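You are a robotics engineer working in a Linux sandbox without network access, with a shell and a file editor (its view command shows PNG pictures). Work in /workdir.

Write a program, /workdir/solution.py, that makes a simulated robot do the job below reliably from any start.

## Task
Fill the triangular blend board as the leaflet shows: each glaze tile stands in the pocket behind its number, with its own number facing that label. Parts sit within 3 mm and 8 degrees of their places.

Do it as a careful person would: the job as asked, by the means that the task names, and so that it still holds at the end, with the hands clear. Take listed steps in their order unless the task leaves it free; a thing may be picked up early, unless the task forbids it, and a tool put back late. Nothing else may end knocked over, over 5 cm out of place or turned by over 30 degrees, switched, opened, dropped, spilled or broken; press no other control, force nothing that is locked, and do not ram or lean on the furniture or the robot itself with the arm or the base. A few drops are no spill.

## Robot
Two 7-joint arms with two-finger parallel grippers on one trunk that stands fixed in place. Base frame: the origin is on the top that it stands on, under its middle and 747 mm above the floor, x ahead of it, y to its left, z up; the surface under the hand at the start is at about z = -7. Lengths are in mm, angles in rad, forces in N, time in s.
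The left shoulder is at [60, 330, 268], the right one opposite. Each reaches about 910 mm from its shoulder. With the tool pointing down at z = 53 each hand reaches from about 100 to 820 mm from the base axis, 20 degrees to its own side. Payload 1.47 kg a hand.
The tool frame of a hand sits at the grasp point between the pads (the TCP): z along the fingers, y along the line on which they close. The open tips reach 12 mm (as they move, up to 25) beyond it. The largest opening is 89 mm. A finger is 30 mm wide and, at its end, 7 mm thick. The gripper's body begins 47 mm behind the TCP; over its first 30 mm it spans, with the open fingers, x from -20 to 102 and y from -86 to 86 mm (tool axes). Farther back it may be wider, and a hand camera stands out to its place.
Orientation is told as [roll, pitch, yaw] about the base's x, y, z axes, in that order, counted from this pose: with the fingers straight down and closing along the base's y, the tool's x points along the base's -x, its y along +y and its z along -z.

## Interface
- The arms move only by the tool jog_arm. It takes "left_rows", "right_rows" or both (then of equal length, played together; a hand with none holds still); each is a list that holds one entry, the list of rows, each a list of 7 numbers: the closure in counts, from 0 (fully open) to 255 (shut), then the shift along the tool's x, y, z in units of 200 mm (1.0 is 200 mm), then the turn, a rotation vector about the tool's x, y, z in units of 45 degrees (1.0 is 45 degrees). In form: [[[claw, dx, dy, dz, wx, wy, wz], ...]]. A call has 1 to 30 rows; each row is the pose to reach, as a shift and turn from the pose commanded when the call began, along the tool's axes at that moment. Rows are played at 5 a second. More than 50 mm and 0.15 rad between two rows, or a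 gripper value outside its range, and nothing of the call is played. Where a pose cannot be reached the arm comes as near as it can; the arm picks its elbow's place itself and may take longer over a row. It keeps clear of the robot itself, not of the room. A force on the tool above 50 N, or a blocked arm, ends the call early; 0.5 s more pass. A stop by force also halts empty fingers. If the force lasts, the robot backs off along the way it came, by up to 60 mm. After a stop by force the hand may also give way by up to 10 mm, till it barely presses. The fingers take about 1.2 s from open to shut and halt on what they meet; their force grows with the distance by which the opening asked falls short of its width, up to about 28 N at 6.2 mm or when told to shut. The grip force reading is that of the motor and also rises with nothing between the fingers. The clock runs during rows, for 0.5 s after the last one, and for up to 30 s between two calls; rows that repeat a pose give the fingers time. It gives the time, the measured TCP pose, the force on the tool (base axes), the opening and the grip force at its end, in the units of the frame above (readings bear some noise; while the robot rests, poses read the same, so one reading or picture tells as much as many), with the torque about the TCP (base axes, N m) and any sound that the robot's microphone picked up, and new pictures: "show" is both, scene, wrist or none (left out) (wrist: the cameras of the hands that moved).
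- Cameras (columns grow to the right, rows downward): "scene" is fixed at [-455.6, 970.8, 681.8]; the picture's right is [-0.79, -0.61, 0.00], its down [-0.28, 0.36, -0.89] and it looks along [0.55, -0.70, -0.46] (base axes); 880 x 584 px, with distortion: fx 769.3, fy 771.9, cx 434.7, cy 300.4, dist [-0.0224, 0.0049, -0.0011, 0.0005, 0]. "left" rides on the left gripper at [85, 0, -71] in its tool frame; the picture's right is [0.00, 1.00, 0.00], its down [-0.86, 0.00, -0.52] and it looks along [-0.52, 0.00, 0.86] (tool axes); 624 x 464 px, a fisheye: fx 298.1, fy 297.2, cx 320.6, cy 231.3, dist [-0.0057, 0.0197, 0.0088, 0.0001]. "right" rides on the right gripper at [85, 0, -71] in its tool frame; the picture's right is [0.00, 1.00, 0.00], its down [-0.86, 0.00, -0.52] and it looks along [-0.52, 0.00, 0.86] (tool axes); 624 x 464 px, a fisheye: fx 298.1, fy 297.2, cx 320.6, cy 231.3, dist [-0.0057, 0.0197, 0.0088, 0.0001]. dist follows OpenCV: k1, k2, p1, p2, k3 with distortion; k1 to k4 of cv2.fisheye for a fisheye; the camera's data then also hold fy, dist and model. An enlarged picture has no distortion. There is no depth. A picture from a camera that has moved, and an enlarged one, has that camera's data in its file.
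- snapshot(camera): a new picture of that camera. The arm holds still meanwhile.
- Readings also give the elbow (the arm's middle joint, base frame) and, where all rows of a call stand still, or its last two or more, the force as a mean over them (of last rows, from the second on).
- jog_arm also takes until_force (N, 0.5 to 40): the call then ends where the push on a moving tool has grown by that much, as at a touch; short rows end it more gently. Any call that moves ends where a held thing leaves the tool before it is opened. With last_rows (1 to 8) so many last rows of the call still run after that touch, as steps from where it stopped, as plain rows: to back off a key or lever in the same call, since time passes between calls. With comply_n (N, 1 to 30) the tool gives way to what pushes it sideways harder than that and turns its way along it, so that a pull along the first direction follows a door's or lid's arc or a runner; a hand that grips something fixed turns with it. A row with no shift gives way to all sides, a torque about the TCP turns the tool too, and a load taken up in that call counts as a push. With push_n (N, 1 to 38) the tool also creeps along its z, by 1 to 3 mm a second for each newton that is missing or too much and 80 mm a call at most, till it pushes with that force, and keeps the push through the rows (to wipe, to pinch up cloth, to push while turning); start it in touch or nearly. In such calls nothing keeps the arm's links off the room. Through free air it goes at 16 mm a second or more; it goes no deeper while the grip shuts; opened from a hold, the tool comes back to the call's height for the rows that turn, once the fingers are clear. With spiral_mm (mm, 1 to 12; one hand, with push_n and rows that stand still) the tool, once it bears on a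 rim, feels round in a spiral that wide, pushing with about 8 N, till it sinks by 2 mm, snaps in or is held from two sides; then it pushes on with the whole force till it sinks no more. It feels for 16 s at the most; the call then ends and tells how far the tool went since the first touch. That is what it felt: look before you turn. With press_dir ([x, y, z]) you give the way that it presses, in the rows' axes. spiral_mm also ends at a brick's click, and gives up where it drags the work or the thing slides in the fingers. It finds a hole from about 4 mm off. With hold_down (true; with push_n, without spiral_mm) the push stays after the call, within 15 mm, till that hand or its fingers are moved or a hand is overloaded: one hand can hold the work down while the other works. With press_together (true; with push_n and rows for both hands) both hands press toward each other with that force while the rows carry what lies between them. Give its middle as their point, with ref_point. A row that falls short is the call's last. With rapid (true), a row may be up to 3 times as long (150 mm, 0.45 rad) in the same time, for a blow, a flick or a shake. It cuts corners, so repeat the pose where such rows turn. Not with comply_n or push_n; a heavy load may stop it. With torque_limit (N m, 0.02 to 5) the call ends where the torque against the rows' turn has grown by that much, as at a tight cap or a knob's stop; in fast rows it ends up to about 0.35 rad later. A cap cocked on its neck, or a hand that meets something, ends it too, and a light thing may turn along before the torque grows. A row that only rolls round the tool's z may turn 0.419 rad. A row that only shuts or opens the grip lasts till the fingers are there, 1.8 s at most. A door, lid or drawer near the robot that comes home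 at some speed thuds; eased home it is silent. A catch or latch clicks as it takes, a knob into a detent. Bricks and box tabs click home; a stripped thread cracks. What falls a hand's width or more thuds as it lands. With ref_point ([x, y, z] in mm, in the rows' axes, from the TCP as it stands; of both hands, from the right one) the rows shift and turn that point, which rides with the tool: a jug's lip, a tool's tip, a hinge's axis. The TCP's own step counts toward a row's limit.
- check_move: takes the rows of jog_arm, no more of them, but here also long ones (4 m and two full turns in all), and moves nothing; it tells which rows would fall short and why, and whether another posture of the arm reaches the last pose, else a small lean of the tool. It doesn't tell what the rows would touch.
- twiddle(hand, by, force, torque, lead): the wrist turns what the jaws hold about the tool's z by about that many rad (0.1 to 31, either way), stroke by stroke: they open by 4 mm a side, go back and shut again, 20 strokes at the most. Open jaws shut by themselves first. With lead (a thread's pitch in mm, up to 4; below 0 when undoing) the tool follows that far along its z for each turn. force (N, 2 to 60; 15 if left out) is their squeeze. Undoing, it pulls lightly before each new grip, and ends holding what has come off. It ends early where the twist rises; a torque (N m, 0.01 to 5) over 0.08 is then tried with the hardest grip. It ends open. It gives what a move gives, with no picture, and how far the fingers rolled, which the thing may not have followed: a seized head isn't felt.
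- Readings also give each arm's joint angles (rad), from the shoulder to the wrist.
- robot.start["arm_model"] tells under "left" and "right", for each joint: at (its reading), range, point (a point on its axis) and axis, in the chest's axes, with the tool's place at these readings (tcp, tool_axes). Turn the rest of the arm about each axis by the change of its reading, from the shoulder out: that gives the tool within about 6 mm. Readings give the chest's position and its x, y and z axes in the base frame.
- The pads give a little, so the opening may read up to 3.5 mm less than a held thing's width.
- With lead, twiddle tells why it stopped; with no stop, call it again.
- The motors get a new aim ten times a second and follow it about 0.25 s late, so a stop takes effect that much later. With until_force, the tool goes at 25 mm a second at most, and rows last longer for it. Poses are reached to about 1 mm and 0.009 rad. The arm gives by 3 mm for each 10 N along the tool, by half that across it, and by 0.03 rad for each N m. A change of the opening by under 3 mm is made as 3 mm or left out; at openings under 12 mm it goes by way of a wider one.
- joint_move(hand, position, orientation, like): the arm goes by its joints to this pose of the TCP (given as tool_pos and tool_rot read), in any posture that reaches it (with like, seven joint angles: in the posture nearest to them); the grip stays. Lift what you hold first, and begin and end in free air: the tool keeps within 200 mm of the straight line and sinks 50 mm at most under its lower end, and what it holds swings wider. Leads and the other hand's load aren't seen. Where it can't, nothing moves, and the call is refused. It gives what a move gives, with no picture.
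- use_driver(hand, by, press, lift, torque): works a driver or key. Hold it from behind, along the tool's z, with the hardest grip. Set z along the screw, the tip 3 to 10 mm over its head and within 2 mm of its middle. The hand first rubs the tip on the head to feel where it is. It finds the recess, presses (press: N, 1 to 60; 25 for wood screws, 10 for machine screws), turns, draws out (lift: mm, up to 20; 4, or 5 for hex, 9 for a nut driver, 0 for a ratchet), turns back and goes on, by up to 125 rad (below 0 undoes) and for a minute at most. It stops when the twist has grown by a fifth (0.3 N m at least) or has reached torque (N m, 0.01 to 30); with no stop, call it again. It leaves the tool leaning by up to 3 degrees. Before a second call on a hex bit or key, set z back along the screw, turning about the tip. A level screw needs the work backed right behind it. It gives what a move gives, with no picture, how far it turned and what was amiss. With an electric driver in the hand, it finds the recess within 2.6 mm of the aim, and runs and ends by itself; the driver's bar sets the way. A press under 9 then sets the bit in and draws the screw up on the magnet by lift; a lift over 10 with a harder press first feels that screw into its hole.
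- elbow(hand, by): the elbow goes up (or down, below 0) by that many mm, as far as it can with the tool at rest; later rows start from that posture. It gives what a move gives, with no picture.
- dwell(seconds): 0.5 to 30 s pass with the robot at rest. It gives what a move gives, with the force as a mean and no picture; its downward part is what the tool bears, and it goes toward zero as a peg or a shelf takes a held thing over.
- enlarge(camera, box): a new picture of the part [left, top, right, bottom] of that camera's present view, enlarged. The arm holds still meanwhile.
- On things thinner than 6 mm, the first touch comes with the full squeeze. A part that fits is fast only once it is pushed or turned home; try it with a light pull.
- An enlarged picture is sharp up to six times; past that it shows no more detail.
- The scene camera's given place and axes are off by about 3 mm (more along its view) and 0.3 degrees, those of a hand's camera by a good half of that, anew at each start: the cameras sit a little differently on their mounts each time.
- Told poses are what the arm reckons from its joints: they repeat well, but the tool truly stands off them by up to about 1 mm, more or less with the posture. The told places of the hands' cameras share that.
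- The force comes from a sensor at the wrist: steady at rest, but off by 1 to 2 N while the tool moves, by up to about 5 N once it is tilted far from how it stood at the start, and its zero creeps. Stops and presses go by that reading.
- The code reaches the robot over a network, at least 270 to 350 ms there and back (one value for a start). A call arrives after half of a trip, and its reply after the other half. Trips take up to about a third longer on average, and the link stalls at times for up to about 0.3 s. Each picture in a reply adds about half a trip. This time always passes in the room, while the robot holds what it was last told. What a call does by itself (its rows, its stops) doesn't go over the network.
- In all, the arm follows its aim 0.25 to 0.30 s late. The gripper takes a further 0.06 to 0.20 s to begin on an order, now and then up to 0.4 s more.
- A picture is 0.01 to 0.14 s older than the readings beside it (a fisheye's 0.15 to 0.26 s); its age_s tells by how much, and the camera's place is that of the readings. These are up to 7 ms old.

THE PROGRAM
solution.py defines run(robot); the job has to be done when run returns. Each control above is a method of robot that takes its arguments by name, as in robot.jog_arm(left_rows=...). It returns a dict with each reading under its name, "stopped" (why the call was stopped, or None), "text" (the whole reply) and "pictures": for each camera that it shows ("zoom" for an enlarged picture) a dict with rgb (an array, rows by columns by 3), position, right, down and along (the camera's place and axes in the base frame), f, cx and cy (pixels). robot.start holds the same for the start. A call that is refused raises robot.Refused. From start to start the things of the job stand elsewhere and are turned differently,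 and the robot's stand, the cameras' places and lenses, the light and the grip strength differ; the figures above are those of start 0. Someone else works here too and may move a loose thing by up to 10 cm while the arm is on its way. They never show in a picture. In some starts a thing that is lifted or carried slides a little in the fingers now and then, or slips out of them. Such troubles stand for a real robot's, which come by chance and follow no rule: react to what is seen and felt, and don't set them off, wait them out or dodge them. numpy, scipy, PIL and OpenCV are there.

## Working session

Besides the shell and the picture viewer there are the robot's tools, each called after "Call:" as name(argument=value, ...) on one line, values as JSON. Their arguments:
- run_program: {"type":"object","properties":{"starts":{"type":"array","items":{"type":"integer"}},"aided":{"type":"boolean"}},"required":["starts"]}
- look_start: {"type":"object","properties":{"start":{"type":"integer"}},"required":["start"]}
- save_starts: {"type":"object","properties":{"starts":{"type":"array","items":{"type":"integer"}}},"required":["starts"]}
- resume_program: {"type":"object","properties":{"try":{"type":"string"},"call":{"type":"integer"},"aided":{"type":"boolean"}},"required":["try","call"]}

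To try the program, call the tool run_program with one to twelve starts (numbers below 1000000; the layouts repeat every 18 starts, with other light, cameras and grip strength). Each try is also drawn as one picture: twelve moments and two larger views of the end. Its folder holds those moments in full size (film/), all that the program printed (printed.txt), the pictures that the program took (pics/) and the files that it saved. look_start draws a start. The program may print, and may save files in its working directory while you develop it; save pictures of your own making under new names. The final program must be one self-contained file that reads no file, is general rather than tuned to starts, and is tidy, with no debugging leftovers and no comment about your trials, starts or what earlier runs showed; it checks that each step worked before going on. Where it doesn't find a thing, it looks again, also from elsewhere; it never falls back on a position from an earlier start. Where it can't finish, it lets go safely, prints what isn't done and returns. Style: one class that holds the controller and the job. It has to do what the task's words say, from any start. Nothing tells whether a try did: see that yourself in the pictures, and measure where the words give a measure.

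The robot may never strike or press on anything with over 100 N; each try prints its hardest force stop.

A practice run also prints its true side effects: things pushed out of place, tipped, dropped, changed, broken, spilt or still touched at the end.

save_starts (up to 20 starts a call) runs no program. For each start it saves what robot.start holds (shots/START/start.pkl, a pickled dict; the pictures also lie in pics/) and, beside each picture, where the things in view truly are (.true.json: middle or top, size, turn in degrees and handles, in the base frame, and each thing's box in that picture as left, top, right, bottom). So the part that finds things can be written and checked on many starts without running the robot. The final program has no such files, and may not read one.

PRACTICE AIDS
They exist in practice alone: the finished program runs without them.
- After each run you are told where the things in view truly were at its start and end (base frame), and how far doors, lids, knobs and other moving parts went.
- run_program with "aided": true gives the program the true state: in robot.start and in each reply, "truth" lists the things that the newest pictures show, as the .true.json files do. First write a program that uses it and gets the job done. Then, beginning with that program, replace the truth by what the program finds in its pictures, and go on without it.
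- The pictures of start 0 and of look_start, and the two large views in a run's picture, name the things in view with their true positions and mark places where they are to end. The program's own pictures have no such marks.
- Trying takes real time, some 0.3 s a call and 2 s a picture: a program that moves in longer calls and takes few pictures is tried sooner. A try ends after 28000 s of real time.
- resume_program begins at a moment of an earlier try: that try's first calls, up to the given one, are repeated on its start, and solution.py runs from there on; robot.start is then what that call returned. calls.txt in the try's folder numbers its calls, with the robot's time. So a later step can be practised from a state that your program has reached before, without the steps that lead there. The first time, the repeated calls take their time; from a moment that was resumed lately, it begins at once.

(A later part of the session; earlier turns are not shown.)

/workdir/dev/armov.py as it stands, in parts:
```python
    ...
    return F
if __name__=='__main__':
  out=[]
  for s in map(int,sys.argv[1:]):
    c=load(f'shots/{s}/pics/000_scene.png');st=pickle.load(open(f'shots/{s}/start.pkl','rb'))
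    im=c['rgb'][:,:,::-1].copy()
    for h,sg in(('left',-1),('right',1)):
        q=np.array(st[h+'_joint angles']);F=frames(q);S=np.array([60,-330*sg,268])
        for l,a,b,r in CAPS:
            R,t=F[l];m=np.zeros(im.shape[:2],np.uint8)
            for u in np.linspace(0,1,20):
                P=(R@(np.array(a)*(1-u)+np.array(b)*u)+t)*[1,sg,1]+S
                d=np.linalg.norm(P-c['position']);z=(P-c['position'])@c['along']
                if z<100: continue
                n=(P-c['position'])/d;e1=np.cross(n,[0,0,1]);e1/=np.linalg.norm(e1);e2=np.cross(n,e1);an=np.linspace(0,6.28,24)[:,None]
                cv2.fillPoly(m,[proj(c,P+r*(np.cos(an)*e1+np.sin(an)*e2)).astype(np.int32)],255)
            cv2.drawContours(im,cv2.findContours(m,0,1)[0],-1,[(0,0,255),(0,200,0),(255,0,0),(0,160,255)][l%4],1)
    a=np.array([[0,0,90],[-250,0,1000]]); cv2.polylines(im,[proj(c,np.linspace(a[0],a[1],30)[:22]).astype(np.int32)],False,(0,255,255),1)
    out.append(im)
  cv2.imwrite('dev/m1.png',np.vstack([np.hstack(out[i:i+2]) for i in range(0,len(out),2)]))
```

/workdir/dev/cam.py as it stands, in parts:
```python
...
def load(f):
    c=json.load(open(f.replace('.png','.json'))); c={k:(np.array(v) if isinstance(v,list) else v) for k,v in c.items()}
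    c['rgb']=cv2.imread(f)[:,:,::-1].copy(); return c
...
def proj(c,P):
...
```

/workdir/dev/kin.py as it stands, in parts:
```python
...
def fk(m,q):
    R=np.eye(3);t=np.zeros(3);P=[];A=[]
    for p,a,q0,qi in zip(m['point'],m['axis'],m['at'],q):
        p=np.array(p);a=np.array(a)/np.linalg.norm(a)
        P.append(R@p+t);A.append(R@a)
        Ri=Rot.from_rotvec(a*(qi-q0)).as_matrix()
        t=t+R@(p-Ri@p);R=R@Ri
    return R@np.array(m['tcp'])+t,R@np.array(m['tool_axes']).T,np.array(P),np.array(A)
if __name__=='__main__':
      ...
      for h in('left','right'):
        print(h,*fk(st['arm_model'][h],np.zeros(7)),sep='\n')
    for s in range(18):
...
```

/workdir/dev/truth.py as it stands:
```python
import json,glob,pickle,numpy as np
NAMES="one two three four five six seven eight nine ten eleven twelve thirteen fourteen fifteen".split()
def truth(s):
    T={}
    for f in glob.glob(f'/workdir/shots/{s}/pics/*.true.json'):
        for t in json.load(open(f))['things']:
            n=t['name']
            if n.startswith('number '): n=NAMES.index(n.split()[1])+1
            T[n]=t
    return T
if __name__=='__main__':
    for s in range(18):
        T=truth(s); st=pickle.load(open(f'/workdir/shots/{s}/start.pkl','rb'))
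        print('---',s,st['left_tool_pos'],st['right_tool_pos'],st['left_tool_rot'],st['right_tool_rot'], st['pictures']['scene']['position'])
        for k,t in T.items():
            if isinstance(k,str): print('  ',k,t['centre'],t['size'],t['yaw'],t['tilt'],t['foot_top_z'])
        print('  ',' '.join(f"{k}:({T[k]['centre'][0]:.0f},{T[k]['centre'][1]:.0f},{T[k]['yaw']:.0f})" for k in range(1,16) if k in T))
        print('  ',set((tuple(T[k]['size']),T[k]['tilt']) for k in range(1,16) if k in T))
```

View /workdir/dev/m1.png

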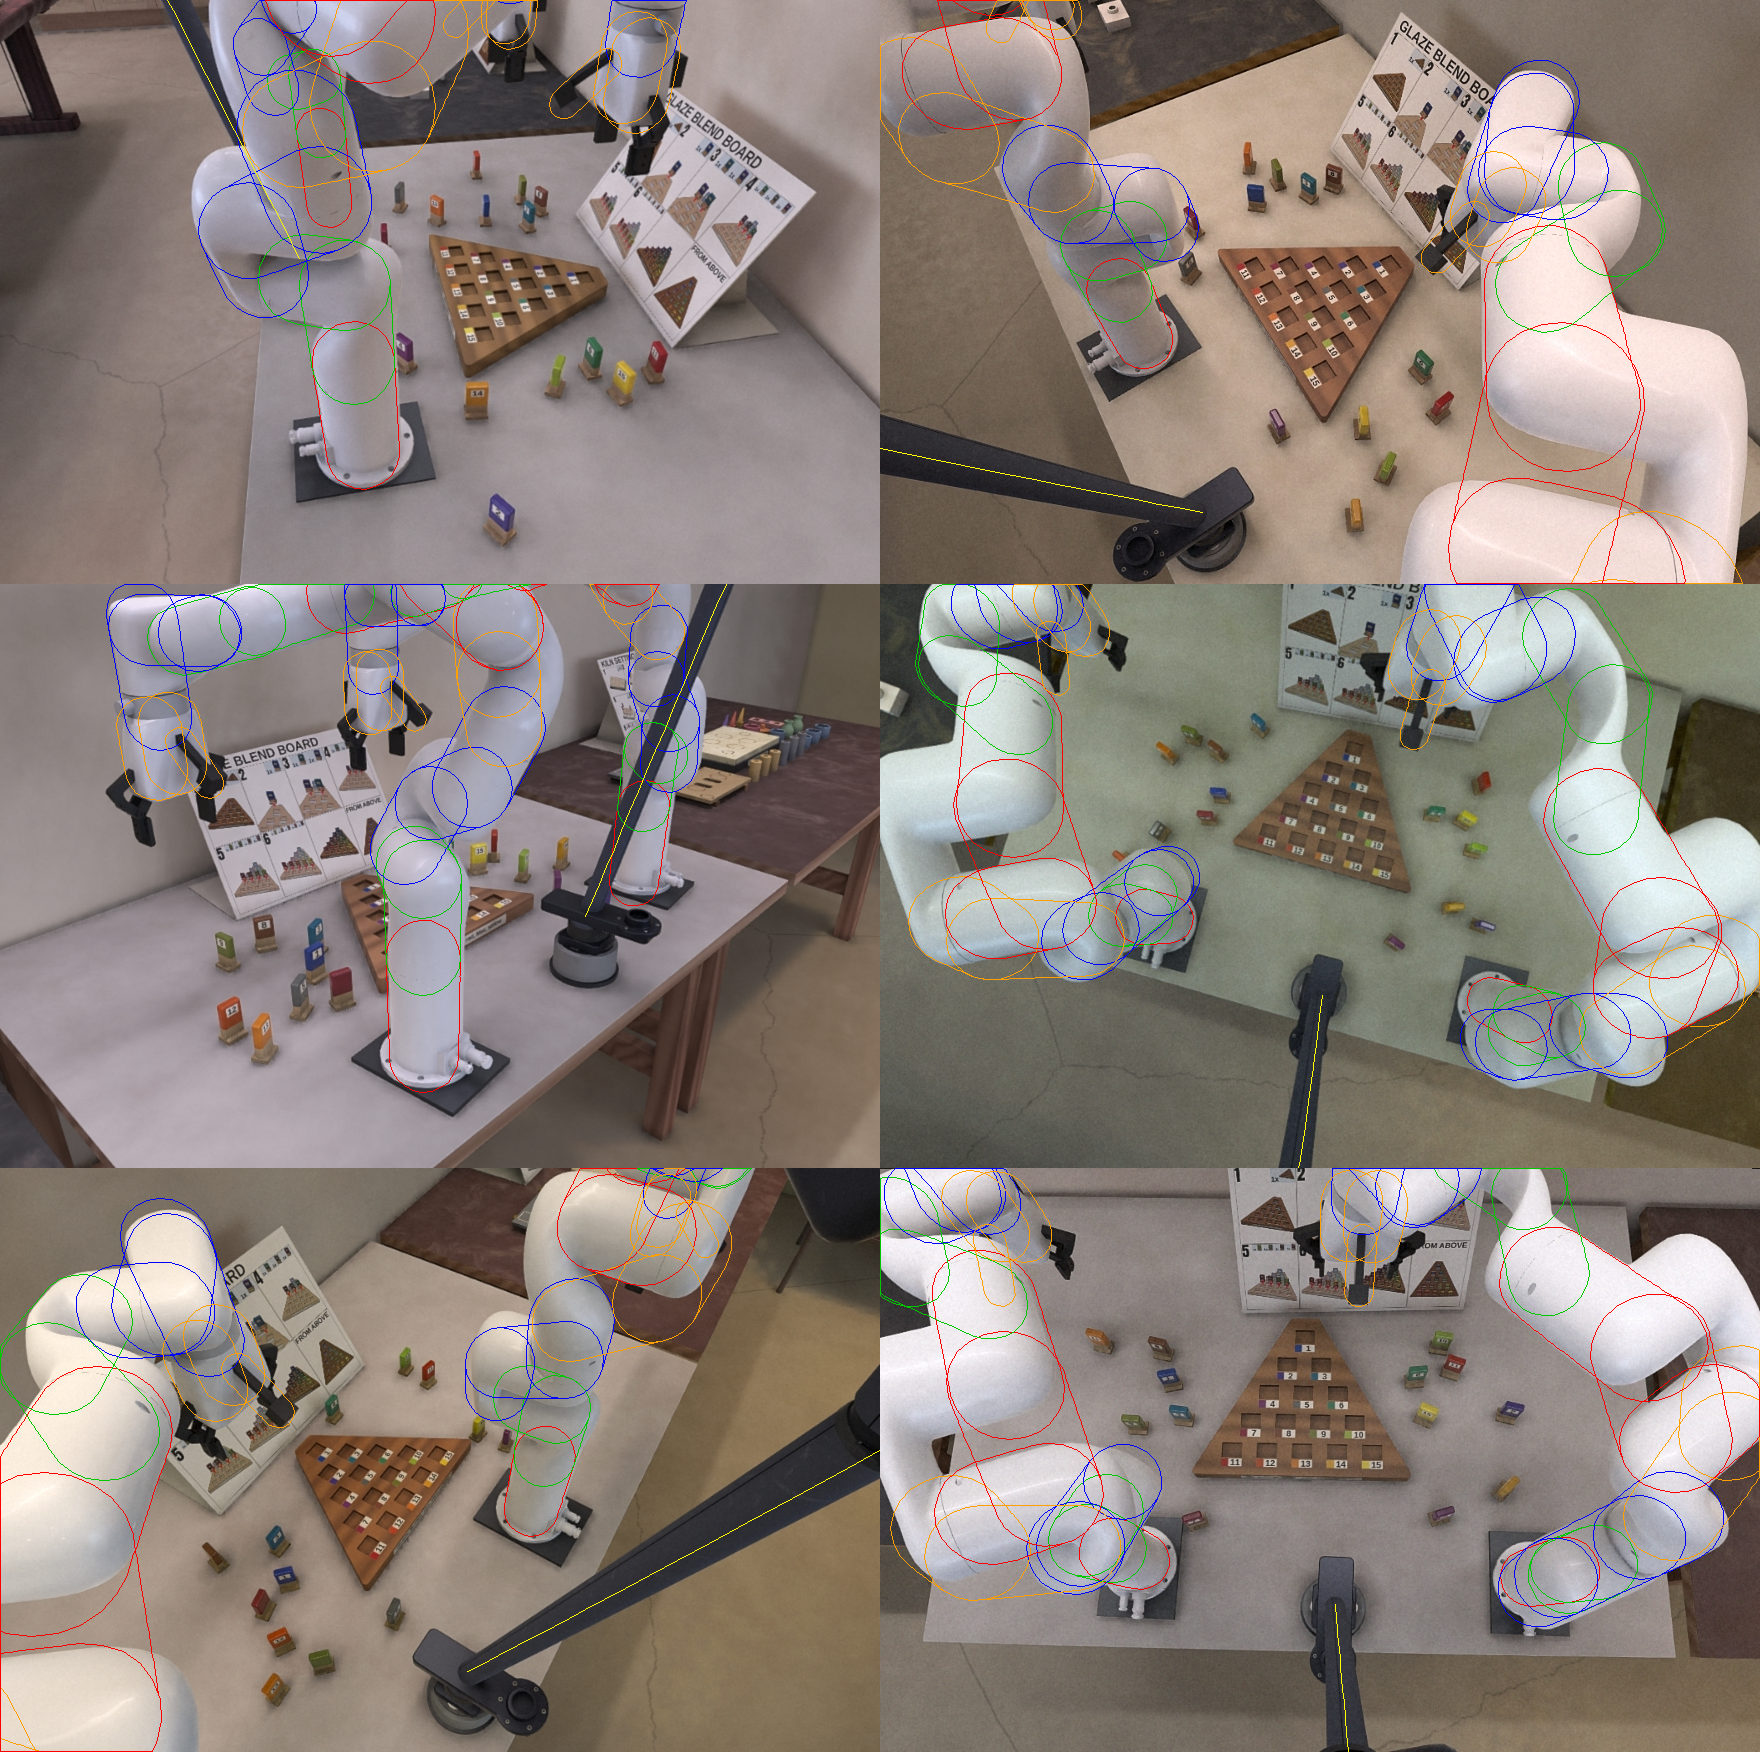

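```bash
cd /workdir && python3 - <<'E'
import sys; sys.path.insert(0,'dev')
from cam import *
s=381/360;yaw=np.radians(-96)
ex=np.array([np.cos(yaw),np.sin(yaw),0]);ey=np.array([-np.sin(yaw),np.cos(yaw),0])
def rect(c,u0,u1,v0,v1,k):
    u,v=np.meshgrid(np.arange(u0,u1,1/k),np.arange(v1,v0,-1/k))
    P=np.array([334,49,23.5])+s*(u[...,None]*ex+v[...,None]*ey)
    uv=proj(c,P).astype(np.float32)
    im=cv2.remap(c['rgb'][:,:,::-1],uv[...,0],uv[...,1],cv2.INTER_CUBIC)
    for a in range(int(np.ceil(u0/10))*10,u1,10):
        x=int((a-u0)*k);cv2.line(im,(x,0),(x,8),(0,255,255))
        if a%20==0: cv2.putText(im,str(a),(x-8,20),0,.35,(0,255,255))
    for a in range(int(np.ceil(v0/10))*10,v1,10):
        y=int((v1-a)*k);cv2.line(im,(0,y),(8,y),(0,255,255))
        if a%20==0: cv2.putText(im,str(a),(10,y+4),0,.35,(0,255,255))
    return im
a=rect(load('runs/003_start0/pics/008_zoom.png'),-80,80,-110,60,5)
b=rect(load('runs/003_start0/pics/006_right.png'),-200,200,-170,170,2.5)
cv2.imwrite('dev/m1.png',np.hstack([a,b]))
E
```

```text
(no output)
```

View /workdir/dev/m1.png

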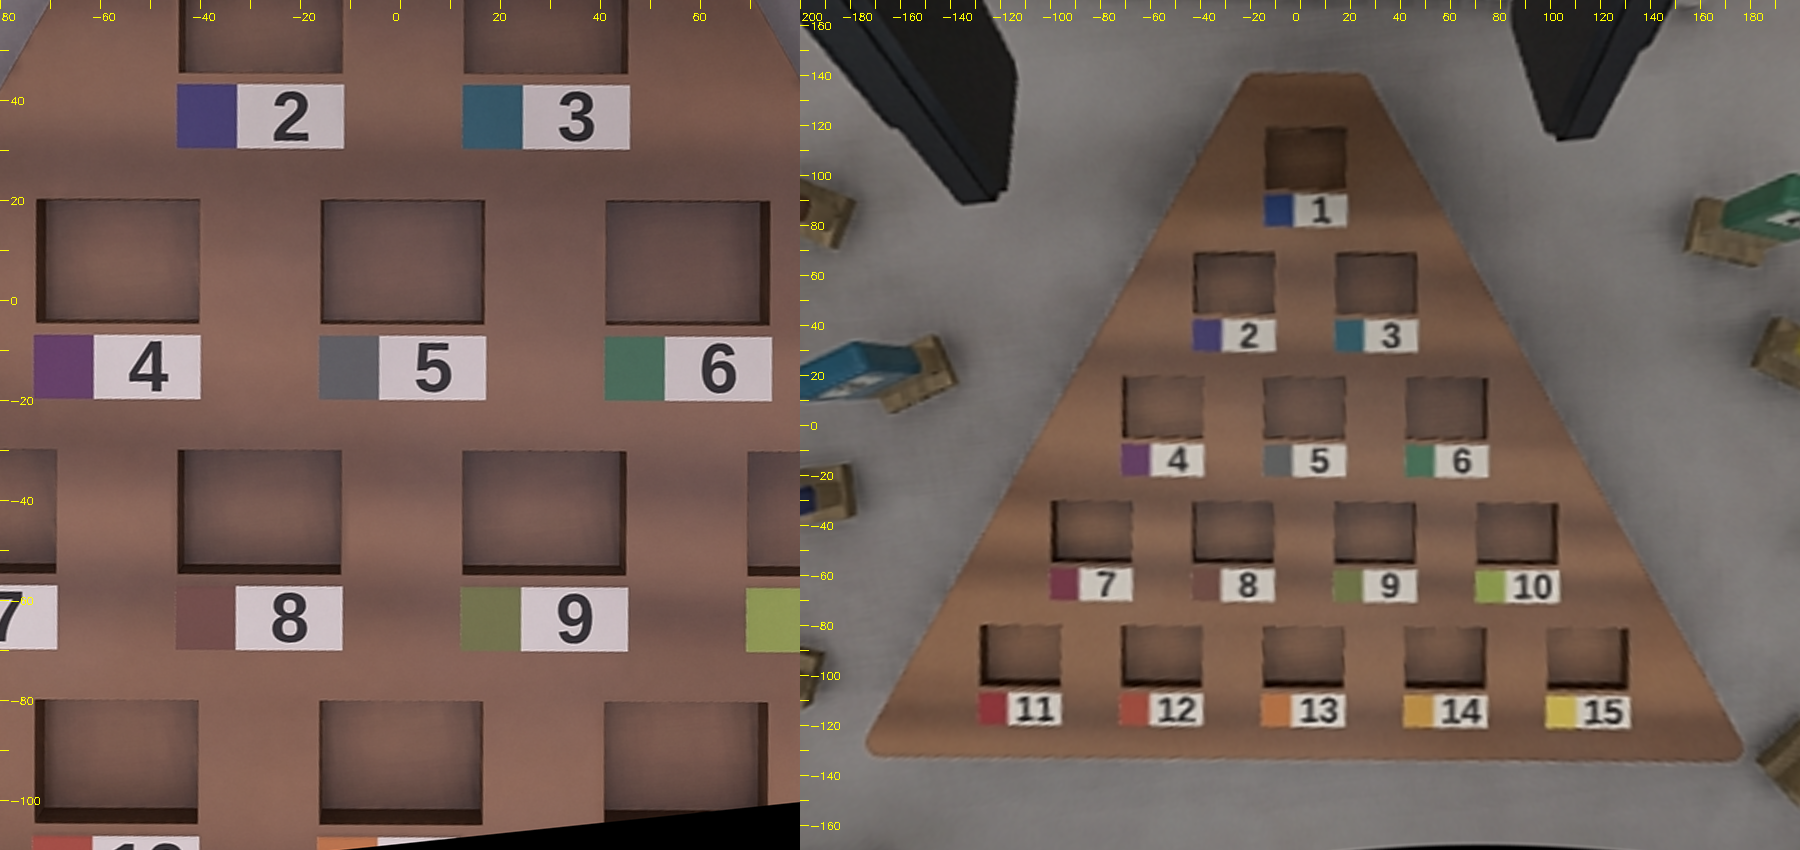

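```bash
mkdir -p /workdir/src && cd /workdir && cat > src/00_head.py <<'E'
"""Stands the fifteen glaze tiles in the pockets of the triangular blend board.

Lengths are in mm and poses are 4 x 4 matrices. Tile and board frames have x to the right of someone
who reads their numbers, y away from that reader and z up. Their measures are given for scale 1; the
true scale, the heights and all places are measured by the hand cameras.
"""
import itertools
from types import SimpleNamespace as Record

import cv2
import numpy as np
from scipy import ndimage
from scipy.optimize import least_squares, linear_sum_assignment
from scipy.spatial.transform import Rotation

E
cat > src/01_robot_const.py <<'E'
# The robot. LINKS and TRUNK are capsules (end, end, radius); LINKS are those of the right arm with all
# joints at zero, counted from its shoulder, and the left arm is its mirror image.
HANDS = {"left": -1, "right": 1}
TOOL_DOWN = np.diag([-1.0, 1.0, -1.0, 1.0])
FULL_OPENING = 89.0
LINKS = [
    (0, (0, 0, -250), (0, 0, -110), 48),
    (1, (0, 0, -110), (0, 0, 0), 48), (1, (0, 0, 0), (0, 45, 0), 48),
    (2, (0, 85, 0), (0, 80, 85), 46), (2, (0, 80, 85), (0, 0, 125), 46), (2, (0, 0, 125), (0, 0, 200), 46),
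    (3, (0, 0, 200), (52, 0, 293), 45),
    (4, (52, -85, 293), (-20, -80, 365), 44), (4, (-20, -80, 365), (-25, 0, 385), 42),
    (4, (-25, 0, 385), (-25, 0, 460), 42),
    (5, (-25, 0, 460), (-25, -55, 550), 30), (5, (-25, -55, 550), (-25, -65, 635), 35),
    (6, (-25, -30, 635), (-25, 0, 635), 40), (6, (-25, 0, 635), (-101, 0, 635), 40),
    (6, (-101, 0, 635), (-101, 0, 735), 40)]
TRUNK = [((0, 0, 0), (0, 0, 15), 58), ((45, 0, 78), (-75, 0, 78), 34), ((0, 0, 90), (-200, 0, 820), 22)]
E
cat > src/10_geometry.py <<'E'
    # ---------------------------------------------------------------- geometry

    @staticmethod
    def pose(x=0.0, y=0.0, z=0.0, yaw=0.0, pitch=0.0, roll=0.0):
        pose = np.eye(4)
        pose[:3, :3] = Rotation.from_euler("xyz", [roll, pitch, yaw]).as_matrix()
        pose[:3, 3] = x, y, z
        return pose

    @staticmethod
    def apply(pose, points):
        return np.asarray(points, float) @ pose[:3, :3].T + pose[:3, 3]

    @staticmethod
    def yaw_of(pose):
        return np.arctan2(pose[1, 0], pose[0, 0])

    @staticmethod
    def wrap(angle):
        return (angle + np.pi) % (2 * np.pi) - np.pi

    @staticmethod
    def gap(a, b):
        """The distance and the angle between two poses."""
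        return np.linalg.norm(a[:3, 3] - b[:3, 3]), Rotation.from_matrix(a[:3, :3].T @ b[:3, :3]).magnitude()

    @staticmethod
    def beads(start, end, radius):
        """A capsule as a string of spheres (x, y, z, radius)."""
        count = int(np.linalg.norm(np.subtract(end, start)) / (0.8 * radius)) + 2
        return np.c_[np.linspace(start, end, count), np.full(count, radius)]

    def raised(self, pose, by):
        return self.pose(z=by) @ pose

E
cat > src/20_arms.py <<'E'
    # ---------------------------------------------------------------- arm model

    def build_arm(self, hand):
        """Refers the told arm model to zero joint angles and the base frame."""
        told = self.robot.start["arm_model"][hand]
        chest = np.array(self.robot.start["chest position"])
        axes = np.array(told["axis"])
        arm = Record(points=np.array(told["point"]) + chest, limits=np.array(told["range"]), tool=np.eye(4),
                     axes=axes / np.linalg.norm(axes, axis=1, keepdims=True), side=HANDS[hand])
        arm.tool[:3, :3] = Rotation.from_matrix(np.transpose(told["tool_axes"])).as_matrix()
        arm.tool[:3, 3] = told["tcp"] + chest
        zero = self.link_frames(arm, -np.array([told["at"]]))[0]
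        arm.points = np.array([self.apply(frame, point) for frame, point in zip(zero, arm.points)])
        arm.axes = np.einsum("jab,jb->ja", zero[:7, :3, :3], arm.axes)
        arm.tool, arm.shoulder = zero[7] @ arm.tool, arm.points[0]
        strings = [self.beads(*capsule[1:]) for capsule in LINKS]
        arm.owner = np.concatenate([[capsule[0]] * len(string) for capsule, string in zip(LINKS, strings)])
        arm.spheres = np.vstack(strings) * [1, arm.side, 1, 1] + np.r_[arm.shoulder, 0]
        return arm

    @staticmethod
    def link_frames(arm, angles):
        """How far each link is displaced from the arm's reference posture, for rows of joint angles."""
        frames = np.tile(np.eye(4), (len(angles), 8, 1, 1))
        for j, (point, axis) in enumerate(zip(arm.points, arm.axes)):
            turn = np.tile(np.eye(4), (len(angles), 1, 1))
            turn[:, :3, :3] = Rotation.from_rotvec(angles[:, j, None] * axis).as_matrix()
            turn[:, :3, 3] = point - turn[:, :3, :3] @ point
            frames[:, j + 1] = frames[:, j] @ turn
        return frames

    def postures(self, hand, poses):
        """Elbow-up joint angles for tool poses, and whether each is reached well within the joint ranges."""
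        arm, poses = self.arms[hand], np.asarray(poses)
        wrist = poses[:, :3, 3] - 247 * poses[:, :3, 2] - arm.shoulder
        bearing = np.arctan2(wrist[:, 1], wrist[:, 0])
        heading = np.arctan2(-poses[:, 0, 1], poses[:, 1, 1])
        angles = np.tile([0.0, 0.0, 0.0, 2.0, 0.0, 1.1, 0.0], (len(poses), 1))
        angles[:, 0], angles[:, 6] = arm.side * bearing, arm.side * (bearing - heading) - np.pi
        for _ in range(18):
            frames = self.link_frames(arm, angles)
            tool = frames[:, 7] @ arm.tool
            turn = Rotation.from_matrix(poses[:, :3, :3] @ tool[:, :3, :3].transpose(0, 2, 1)).as_rotvec()
            error = np.c_[(poses[:, :3, 3] - tool[:, :3, 3]) / 300, turn]
            if np.abs(error).max() < 1e-3:
                break
            axes = np.einsum("njab,jb->nja", frames[:, :7, :3, :3], arm.axes)
            points = np.einsum("njab,jb->nja", frames[:, :7, :3, :3], arm.points) + frames[:, :7, :3, 3]
            jacobian = np.concatenate([np.cross(axes, tool[:, None, :3, 3] - points) / 300, axes], axis=2)
            jacobian[:, 2] = 0
            normal = jacobian @ jacobian.transpose(0, 2, 1) + 0.003 * np.eye(7)
            step = np.linalg.solve(normal, jacobian @ error[:, :, None])[:, :, 0]
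            angles += step / np.maximum(1, 2 * np.abs(step).max(axis=1, keepdims=True))
        angles[:, 6] = self.wrap(angles[:, 6])
        inside = ((angles > arm.limits[:, 0] + 0.06) & (angles < arm.limits[:, 1] - 0.06)).all(axis=1)
        return angles, inside & (np.abs(error).max(axis=1) < 5e-3) & (angles[:, 3] > 0.6)

    @staticmethod
    def hand_spheres(opening):
        """Fingers, knuckles, body and camera as spheres in the tool frame."""
        half = opening / 2
        reach = 25 - 13 * (opening / FULL_OPENING) ** 2
        side = [(x, half + 4, reach - z, 4.5) for x in (-11, 0, 11) for z in (4, 13)]
        side += [(x, half + 6, reach - z, 7) for x in (-8, 8) for z in (24, 36)]
        side += [(0, half + 16, reach - 50, 14), (0, 52 + half / 3, -55, 18), (0, 18, -83, 37), (0, 12, -120, 38)]
        side = np.array(side)
        return np.vstack([side, side * [1, -1, 1, 1], [(85, 0, -77, 21), (62, 0, -100, 13)]])

    def body(self, hand, angles, opening):
        """The spheres of an arm and its hand for rows of joint angles, and the link that owns each."""
        arm = self.arms[hand]
        grip = self.hand_spheres(opening)
        spheres = np.vstack([arm.spheres, np.c_[self.apply(arm.tool, grip[:, :3]), grip[:, 3]]])
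        owner = np.r_[arm.owner, [7] * len(grip)]
        frames = self.link_frames(arm, np.atleast_2d(angles))[:, owner]
        centres = np.einsum("nsab,sb->nsa", frames[..., :3, :3], spheres[:, :3]) + frames[..., :3, 3]
        return centres, spheres[:, 3], owner

    @staticmethod
    def sphere_gap(a, a_radii, b, b_radii):
        square = (a ** 2).sum(-1)[..., None] + (b ** 2).sum(-1)[..., None, :] - 2 * a @ np.swapaxes(b, -1, -2)
        return (np.sqrt(np.maximum(square, 0)) - a_radii[:, None] - b_radii).min(axis=(-1, -2))

    def clearance(self, hand, poses, opening, ignore=None):
        """For tool poses: how far the arm stays from the robot, and how far the hand from the things."""
        angles, reached = self.postures(hand, poses)
        centres, radii, owner = self.body(hand, angles, opening)
        other = self.other(hand)
        (fixed,), fixed_radii, _ = self.body(other, self.parking_angles[other], FULL_OPENING)
        fixed, fixed_radii = np.vstack([fixed, self.trunk[:, :3]]), np.r_[fixed_radii, self.trunk[:, 3]]
        far, near, moving = owner >= 5, owner <= 2, owner >= 2
        robot = np.minimum(self.sphere_gap(centres[:, far], radii[far], centres[:, near], radii[near]),
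                           self.sphere_gap(centres[:, moving], radii[moving], fixed, fixed_radii))
        things = (self.distance_to_things(centres[:, far], ignore) - radii[far]).min(axis=1)
        return np.where(reached, robot, -100.0), things

    @staticmethod
    def other(hand):
        return "left" if hand == "right" else "right"

    def parking_pose(self, hand):
        arm = self.arms[hand]
        bearing = -2.2 * arm.side
        x, y = arm.shoulder[:2] + 340 * np.array([np.cos(bearing), np.sin(bearing)])
        return self.pose(x, y, 340, bearing + np.pi) @ TOOL_DOWN

E
cat > dev/feas.py <<'E'
import sys,pickle,time; sys.path.insert(0,'/workdir/dev')
from truth import truth
src=''.join(open('/workdir/src/'+f).read() for f in('00_head.py','01_robot_const.py'))+'class J:\n'+''.join(open('/workdir/src/'+f).read() for f in('10_geometry.py','20_arms.py'))
exec(src)
def mk(s):
    j=J();j.robot=Record(start=pickle.load(open(f'/workdir/shots/{s}/start.pkl','rb')))
    j.arms={h:j.build_arm(h) for h in HANDS};j.trunk=np.vstack([j.beads(*c) for c in TRUNK])
    j.parking_angles={h:j.postures(h,[j.parking_pose(h)])[0][0] for h in HANDS}
    j.distance_to_things=lambda c,i:c[...,2]
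    return j
j=mk(0);print(j.parking_angles)
print(j.clearance('right',[j.pose(x,-330,50,-1.5)@TOOL_DOWN for x in(300,260,249,230)],89))
print(j.clearance('right',[j.pose(x,0,z,0)@TOOL_DOWN for x,z in((93,150),(54,300))],89))
POCK=[(57*(i-r/2),107.5-50*r) for r in range(5) for i in range(r+1)]
G=[(k,l) for l in(0,.3,-.2,.6) for k in(0,2,1,3)]
for s in range(18):
    T=truth(s)
    if 'blend board' not in T: B=j.pose(370,T[1]['centre'][1]-230,25,-1.57);sc=1
    else: b=T['blend board'];B=j.pose(*b['centre'][:2],b['foot_top_z'][1],np.radians(b['yaw']));sc=b['size'][0]/360
    out=[]
    for n in range(1,16):
        if n not in T: continue
        t=T[n];A=j.pose(*t['centre'][:2],t['foot_top_z'][0],np.radians(t['yaw']));P=B@j.pose(POCK[n-1][0]*sc,POCK[n-1][1]*sc,-7)
        gs=[j.pose(0,0,52*sc,k*np.pi/2,l)@TOOL_DOWN for k,l in G]
        res={h:(np.minimum(j.clearance(h,[A@g for g in gs],40)[0],j.clearance(h,[j.raised(A@g,80) for g in gs],40)[0]),np.minimum(j.clearance(h,[P@g for g in gs],40)[0],j.clearance(h,[j.raised(P@g,80) for g in gs],40)[0])) for h in HANDS}
        both=np.max([np.minimum(*res[h]) for h in HANDS],axis=0)
        if both[:2].max()<25:
            pick=np.max([res[h][0] for h in HANDS],axis=0);pl=np.max([res[h][1] for h in HANDS],axis=0)
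            print(s,n,t['centre'][:2],t['yaw'],'face',both[:2].max().round(),'edge',both[2:4].max().round(),'facelean',both.reshape(4,4)[:,:2].max().round(),'any',both.max().round(),'| pick face',pick[:2].max().round(),'facelean',pick.reshape(4,4)[:,:2].max().round(),'any',pick.max().round(),'place',pl[:2].max().round())
E
time python3 dev/feas.py
```

```text
{'left': array([-2.20002303e+00, -4.69139394e-01,  0.00000000e+00,  2.16611052e+00,
        6.01618797e-05,  1.44461263e+00,  1.27871989e-04]), 'right': array([-2.19992646e+00, -4.69069888e-01,  0.00000000e+00,  2.16607937e+00,
        1.41081397e-04,  1.44455447e+00,  1.81225483e-04])}
(array([  69.4361035, -100.       , -100.       , -100.       ]), array([37.50040161, 37.49865445, 37.49397528, 37.46529614]))
(array([1.56856643, 3.53617555]), array([137.49659186, 287.48655547]))
0 2 [58.0, -190.0] -64.0 face 13.0 edge 13.0 facelean 51.0 any 51.0 | pick face 13.0 facelean 51.0 any 51.0 place 178.0
0 5 [272.0, 361.0] -67.0 face -100.0 edge -100.0 facelean 98.0 any 98.0 | pick face -100.0 facelean 98.0 any 98.0 place 162.0
0 7 [240.0, 308.0] 70.0 face 14.0 edge 14.0 facelean 72.0 any 72.0 | pick face 14.0 facelean 72.0 any 72.0 place 137.0
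0 13 [242.0, 457.0] -67.0 face -100.0 edge -100.0 facelean 77.0 any 86.0 | pick face -100.0 facelean 98.0 any 98.0 place 104.0
0 14 [216.0, -307.0] -84.0 face -7.0 edge -7.0 facelean 40.0 any 40.0 | pick face -7.0 facelean 40.0 any 40.0 place 84.0
1 4 [129.0, 59.0] -83.0 face 12.0 edge 40.0 facelean 20.0 any 48.0 | pick face 12.0 facelean 24.0 any 48.0 place 170.0
1 7 [174.0, 462.0] -140.0 face -100.0 edge -100.0 facelean 62.0 any 62.0 | pick face -100.0 facelean 62.0 any 62.0 place 100.0
2 2 [158.0, -209.0] -56.0 face 9.0 edge 9.0 facelean 52.0 any 61.0 | pick face 9.0 facelean 52.0 any 61.0 place 188.0
2 5 [245.0, 352.0] -84.0 face 10.0 edge 10.0 facelean 65.0 any 68.0 | pick face 10.0 facelean 65.0 any 68.0 place 173.0
2 12 [217.0, 417.0] -84.0 face -100.0 edge -100.0 facelean 65.0 any 65.0 | pick face -100.0 facelean 78.0 any 78.0 place 153.0
3 5 [165.0, 410.0] 139.0 face -100.0 edge -100.0 facelean -8.0 any -8.0 | pick face -100.0 facelean -8.0 any -8.0 place 172.0
3 7 [135.0, 239.0] -69.0 face -28.0 edge -28.0 facelean 24.0 any 24.0 | pick face -28.0 facelean 24.0 any 24.0 place 149.0
3 14 [212.0, -289.0] -42.0 face 0.0 edge 0.0 facelean 56.0 any 67.0 | pick face 0.0 facelean 56.0 any 67.0 place 120.0
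4 2 [135.0, -177.0] -66.0 face 19.0 edge 19.0 facelean 71.0 any 71.0 | pick face 19.0 facelean 71.0 any 82.0 place 179.0
4 7 [218.0, 319.0] -134.0 face -10.0 edge -10.0 facelean 59.0 any 59.0 | pick face -10.0 facelean 59.0 any 70.0 place 126.0
5 2 [186.0, -259.0] 75.0 face 1.0 edge 1.0 facelean 59.0 any 59.0 | pick face 1.0 facelean 59.0 any 59.0 place 185.0
5 7 [184.0, 283.0] -90.0 face -17.0 edge -17.0 facelean 36.0 any 36.0 | pick face -17.0 facelean 36.0 any 36.0 place 165.0
5 12 [150.0, 403.0] -123.0 face -100.0 edge -100.0 facelean -59.0 any -22.0 | pick face -100.0 facelean -59.0 any -22.0 place 141.0
5 13 [213.0, 429.0] -116.0 face -100.0 edge -100.0 facelean 78.0 any 93.0 | pick face -100.0 facelean 85.0 any 93.0 place 135.0
6 4 [171.0, -440.0] -80.0 face -100.0 edge -100.0 facelean 61.0 any 73.0 | pick face -100.0 facelean 61.0 any 73.0 place 177.0
6 5 [151.0, -39.0] -80.0 face 20.0 edge 45.0 facelean 33.0 any 56.0 | pick face 20.0 facelean 33.0 any 56.0 place 154.0
6 14 [136.0, -532.0] -125.0 face -100.0 edge -100.0 facelean 40.0 any 80.0 | pick face -100.0 facelean 112.0 any 122.0 place 49.0
6 15 [228.0, -432.0] -95.0 face -100.0 edge -100.0 facelean 72.0 any 72.0 | pick face -100.0 facelean 96.0 any 96.0 place 33.0
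7 5 [203.0, 375.0] -90.0 face -100.0 edge -100.0 facelean 41.0 any 41.0 | pick face -100.0 facelean 41.0 any 41.0 place 177.0
7 7 [270.0, 360.0] -62.0 face -100.0 edge -100.0 facelean 101.0 any 101.0 | pick face -100.0 facelean 101.0 any 101.0 place 142.0
7 12 [174.0, 498.0] -97.0 face -100.0 edge -100.0 facelean 76.0 any 102.0 | pick face -100.0 facelean 107.0 any 107.0 place 106.0
8 5 [195.0, 400.0] 24.0 face -100.0 edge -100.0 facelean -78.0 any 8.0 | pick face -100.0 facelean -76.0 any 8.0 place 182.0
9 5 [164.0, 366.0] -72.0 face -61.0 edge -61.0 facelean -26.0 any -26.0 | pick face -61.0 facelean -26.0 any -26.0 place 176.0
9 7 [119.0, 222.0] -108.0 face -23.0 edge -23.0 facelean 38.0 any 38.0 | pick face -23.0 facelean 38.0 any 38.0 place 166.0
9 9 [241.0, 374.0] -113.0 face -100.0 edge -100.0 facelean 86.0 any 97.0 | pick face -100.0 facelean 86.0 any 97.0 place 160.0
9 12 [228.0, 423.0] -83.0 face -100.0 edge -100.0 facelean 59.0 any 71.0 | pick face -100.0 facelean 89.0 any 89.0 place 147.0
9 13 [245.0, 310.0] -54.0 face 18.0 edge 18.0 facelean 100.0 any 100.0 | pick face 18.0 facelean 100.0 any 100.0 place 151.0
10 4 [115.0, -56.0] -107.0 face -4.0 edge 29.0 facelean 18.0 any 39.0 | pick face -4.0 facelean 18.0 any 39.0 place 180.0
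10 7 [146.0, 206.0] 139.0 face 1.0 edge 1.0 facelean 56.0 any 56.0 | pick face 1.0 facelean 56.0 any 56.0 place 170.0
10 14 [108.0, -213.0] -104.0 face -18.0 edge -18.0 facelean 31.0 any 31.0 | pick face -18.0 facelean 31.0 any 31.0 place 129.0
11 2 [179.0, -292.0] -77.0 face -25.0 edge -25.0 facelean 12.0 any 19.0 | pick face -25.0 facelean 12.0 any 19.0 place 187.0
11 5 [193.0, 386.0] -107.0 face -100.0 edge -100.0 facelean 47.0 any 56.0 | pick face -100.0 facelean 47.0 any 56.0 place 171.0
11 7 [176.0, 227.0] -84.0 face 9.0 edge 9.0 facelean 68.0 any 70.0 | pick face 9.0 facelean 68.0 any 70.0 place 170.0
11 12 [139.0, 426.0] -89.0 face -100.0 edge -100.0 facelean 28.0 any 40.0 | pick face -100.0 facelean 28.0 any 40.0 place 148.0
12 2 [203.0, -276.0] -95.0 face 3.0 edge 3.0 facelean 60.0 any 60.0 | pick face 3.0 facelean 60.0 any 60.0 place 186.0
12 5 [226.0, 382.0] -17.0 face -100.0 edge -100.0 facelean 84.0 any 84.0 | pick face -100.0 facelean 84.0 any 84.0 place 170.0
12 12 [156.0, 433.0] -113.0 face -100.0 edge -100.0 facelean -62.0 any 42.0 | pick face -100.0 facelean -62.0 any 42.0 place 138.0
13 2 [38.0, -542.0] -81.0 face -100.0 edge -100.0 facelean 81.0 any 81.0 | pick face -100.0 facelean 81.0 any 97.0 place 144.0
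13 4 [208.0, -497.0] 131.0 face -100.0 edge -100.0 facelean 87.0 any 87.0 | pick face -100.0 facelean 87.0 any 89.0 place 118.0
13 10 [302.0, -551.0] -108.0 face -100.0 edge -100.0 facelean 70.0 any 73.0 | pick face 111.0 facelean 144.0 any 161.0 place 18.0
13 12 [68.0, 123.0] -60.0 face -100.0 edge -100.0 facelean 43.0 any 51.0 | pick face 44.0 facelean 44.0 any 51.0 place 38.0
13 13 [209.0, 122.0] -85.0 face 19.0 edge 19.0 facelean 19.0 any 66.0 | pick face 96.0 facelean 99.0 any 141.0 place 19.0
13 14 [79.0, -482.0] -131.0 face -100.0 edge -100.0 facelean -100.0 any -100.0 | pick face -100.0 facelean 56.0 any 66.0 place -18.0
13 15 [338.0, -484.0] -92.0 face -100.0 edge -100.0 facelean 31.0 any 31.0 | pick face 107.0 facelean 143.0 any 157.0 place -29.0
14 2 [198.0, -480.0] -59.0 face -100.0 edge -100.0 facelean 78.0 any 91.0 | pick face -100.0 facelean 78.0 any 91.0 place 173.0
14 4 [135.0, -190.0] -58.0 face 8.0 edge 8.0 facelean 63.0 any 67.0 | pick face 8.0 facelean 63.0 any 67.0 place 159.0
14 5 [200.0, 266.0] -120.0 face 6.0 edge 6.0 facelean 39.0 any 48.0 | pick face 6.0 facelean 39.0 any 48.0 place 169.0
14 14 [216.0, -300.0] -9.0 face -3.0 edge -3.0 facelean 37.0 any 59.0 | pick face -3.0 facelean 37.0 any 59.0 place 141.0
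15 5 [179.0, 284.0] 79.0 face -21.0 edge -21.0 facelean 20.0 any 23.0 | pick face -21.0 facelean 20.0 any 23.0 place 166.0
15 12 [175.0, 418.0] -49.0 face -100.0 edge -100.0 facelean 3.0 any 3.0 | pick face -100.0 facelean 3.0 any 3.0 place 148.0
15 14 [202.0, -319.0] -65.0 face -24.0 edge -24.0 facelean 34.0 any 34.0 | pick face -24.0 facelean 34.0 any 34.0 place 157.0
16 5 [153.0, 470.0] -101.0 face -100.0 edge -100.0 facelean 47.0 any 47.0 | pick face -100.0 facelean 47.0 any 70.0 place 159.0
16 11 [506.0, -6.0] -89.0 face -100.0 edge -100.0 facelean 93.0 any 93.0 | pick face 187.0 facelean 194.0 any 196.0 place -100.0
16 12 [119.0, 585.0] -121.0 face -100.0 edge -100.0 facelean 54.0 any 77.0 | pick face 81.0 facelean 115.0 any 119.0 place 51.0
16 14 [146.0, -47.0] -91.0 face 17.0 edge 49.0 facelean 28.0 any 58.0 | pick face 17.0 facelean 28.0 any 58.0 place 98.0
17 4 [179.0, -276.0] -83.0 face -15.0 edge -15.0 facelean 30.0 any 31.0 | pick face -15.0 facelean 30.0 any 31.0 place 163.0
17 5 [173.0, 297.0] -92.0 face -33.0 edge -33.0 facelean 11.0 any 14.0 | pick face -33.0 facelean 11.0 any 14.0 place 164.0
real	0m10.126s
user	0m9.172s
sys	0m1.050s
```

```bash
cd /workdir && sed -i 's/+ 340 \* np.array/+ 450 * np.array/; s/self.pose(x, y, 340, bearing/self.pose(x, y, 360, bearing/' src/20_arms.py && python3 - <<'E'
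s=open('/workdir/dev/feas.py').read()
s=s[:s.index("j=mk(0)")]
s+='''
if __name__=='__main__':
  j=mk(0);print(j.parking_angles)
  POCK=[(57*(i-r/2),107.5-50*r) for r in range(5) for i in range(r+1)]
  L=(0,.15,.3,.45,.6,.75,.9,1.05,-.2)
  G=[(k,l) for l in L for k in(0,2,1,3)]
  for s in range(18):
    T=truth(s)
    if 'blend board' not in T: B=j.pose(370,T[1]['centre'][1]-230,25,-1.57);sc=1
    else: b=T['blend board'];B=j.pose(*b['centre'][:2],b['foot_top_z'][1],np.radians(b['yaw']));sc=b['size'][0]/360
    out=[]
    for n in range(1,16):
        if n not in T: continue
        t=T[n];A=j.pose(*t['centre'][:2],t['foot_top_z'][0],np.radians(t['yaw']));P=B@j.pose(POCK[n-1][0]*sc,POCK[n-1][1]*sc,-7)
        gs=[j.pose(0,0,52*sc,k*np.pi/2,l)@TOOL_DOWN for k,l in G]
        res={h:(np.minimum(j.clearance(h,[A@g for g in gs],40)[0],j.clearance(h,[j.raised(A@g,80) for g in gs],40)[0]),np.minimum(j.clearance(h,[P@g for g in gs],40)[0],j.clearance(h,[j.raised(P@g,80) for g in gs],40)[0])) for h in HANDS}
        both=np.max([np.minimum(*res[h]) for h in HANDS],axis=0).reshape(-1,4)
        if both[:4,:2].max()<25:
            pick=np.max([res[h][0] for h in HANDS],axis=0).reshape(-1,4)
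            print(s,n,t['centre'][:2],t['yaw'],'face',both[:,:2].max(1).round().astype(int),'edge',both[:,2:].max(1).round().astype(int),'pick',pick.max().round())
'''
open('/workdir/dev/feas.py','w').write(s)
E
python3 dev/feas.py
```

```text
{'left': array([-2.19998337e+00, -9.22572278e-02,  0.00000000e+00,  1.76490072e+00,
        7.57319779e-06,  1.46894757e+00,  1.55920780e-04]), 'right': array([-2.19994180e+00, -9.21742869e-02,  0.00000000e+00,  1.76478612e+00,
        1.30050774e-04,  1.46895939e+00,  1.52168169e-04])}
1 4 [129.0, 59.0] -83.0 face [  12   18    0   -6  -11  -16  -19 -100   20] edge [ 40  29  18   7  -7 -29 -46 -53  48] pick 48.0
1 7 [174.0, 462.0] -140.0 face [-100 -100 -100 -100  -69  -85  -65  -60   62] edge [-100 -100 -100 -100 -100 -100 -100 -100 -100] pick 70.0
3 5 [165.0, 410.0] 139.0 face [-100 -100  -22   -7   -8   29   33   -3 -100] edge [-100 -100  -78  -66  -68  -61  -61  -61  -77] pick 33.0
3 7 [135.0, 239.0] -69.0 face [ 22 -13  -3   9  24  40  39  39  45] edge [  0   5  10  16  21  26  30 -12   7] pick 45.0
5 7 [184.0, 283.0] -90.0 face [15 10 10 16 36 41 45 49 22] edge [17  1 12 22 30 40 51 53 34] pick 53.0
5 12 [150.0, 403.0] -123.0 face [-100  -81  -73  -68  -59  -51  -57  -61  -82] edge [-100 -100  -34  -22  -22   24   28  -18 -100] pick 28.0
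6 14 [136.0, -532.0] -125.0 face [-100 -100 -100 -100   40   54   73   81 -100] edge [-100   72 -100 -100 -100 -100 -100 -100   80] pick 133.0
7 5 [203.0, 375.0] -90.0 face [-100  -15   -7    5   41   46   55   16  -13] edge [-100 -100   27  -78  -73  -69  -74  -53  -61] pick 55.0
8 5 [195.0, 400.0] 24.0 face [-100 -100  -76 -100 -100 -100 -100 -100 -100] edge [-100  -19   -9    4    8   32   33   35  -16] pick 43.0
9 5 [164.0, 366.0] -72.0 face [-51 -34 -19 -20 -26 -25   1  -4 -28] edge [-51 -70 -74 -84 -78 -78 -75 -72 -76] pick 1.0
10 4 [115.0, -56.0] -107.0 face [ -4   2   8  13  18  23   1 -17   4] edge [29 18 25 37 37 34 32 31 39] pick 39.0
11 2 [179.0, -292.0] -77.0 face [  1   3   5   8  12  15  19  18 -17] edge [  7 -15  -2   9  19  32  44  52  31] pick 52.0
11 12 [139.0, 426.0] -89.0 face [-100 -100  -74   19   28  -23  -23  -27 -100] edge [-100 -100 -100 -100   40   40 -100 -100 -100] pick 40.0
12 12 [156.0, 433.0] -113.0 face [-100 -100  -77  -78  -62  -52  -40  -40 -100] edge [-100 -100 -100 -100   42   47   51 -100 -100] pick 51.0
13 4 [208.0, -497.0] 131.0 face [-100 -100 -100 -100 -100 -100 -100 -100   87] edge [-100   62   53   61   75   94  103  105   65] pick 106.0
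13 14 [79.0, -482.0] -131.0 face [-100 -100 -100 -100 -100  -50  -32   -9 -100] edge [-100 -100 -100 -100 -100  -58  -58  -59 -100] pick 70.0
13 15 [338.0, -484.0] -92.0 face [-100 -100 -100 -100   31   34   42   46 -100] edge [-100 -100 -100 -100 -100 -100 -100 -100 -100] pick 186.0
15 5 [179.0, 284.0] 79.0 face [  5   8  12  16  20  24  28  24 -13] edge [ 14 -10   2  13  23  35  48  52  35] pick 52.0
15 12 [175.0, 418.0] -49.0 face [-100 -100  -19   -6    3   32   34    3 -100] edge [-100 -100  -78  -79  -81  -75  -75  -71 -100] pick 34.0
15 14 [202.0, -319.0] -65.0 face [ 2  9 17 14 34 41 50  9 12] edge [  3  -9 -10  -4   7  22  38  55  34] pick 55.0
17 4 [179.0, -276.0] -83.0 face [ 12  16  18  23  30  35  39  37 -12] edge [19 -3  8 22 31 42 52 52 40] pick 52.0
17 5 [173.0, 297.0] -92.0 face [-2  2  1  3 11 21 25 29  3] edge [  0 -17  -6   7  14  24  35  40  18] pick 40.0
```

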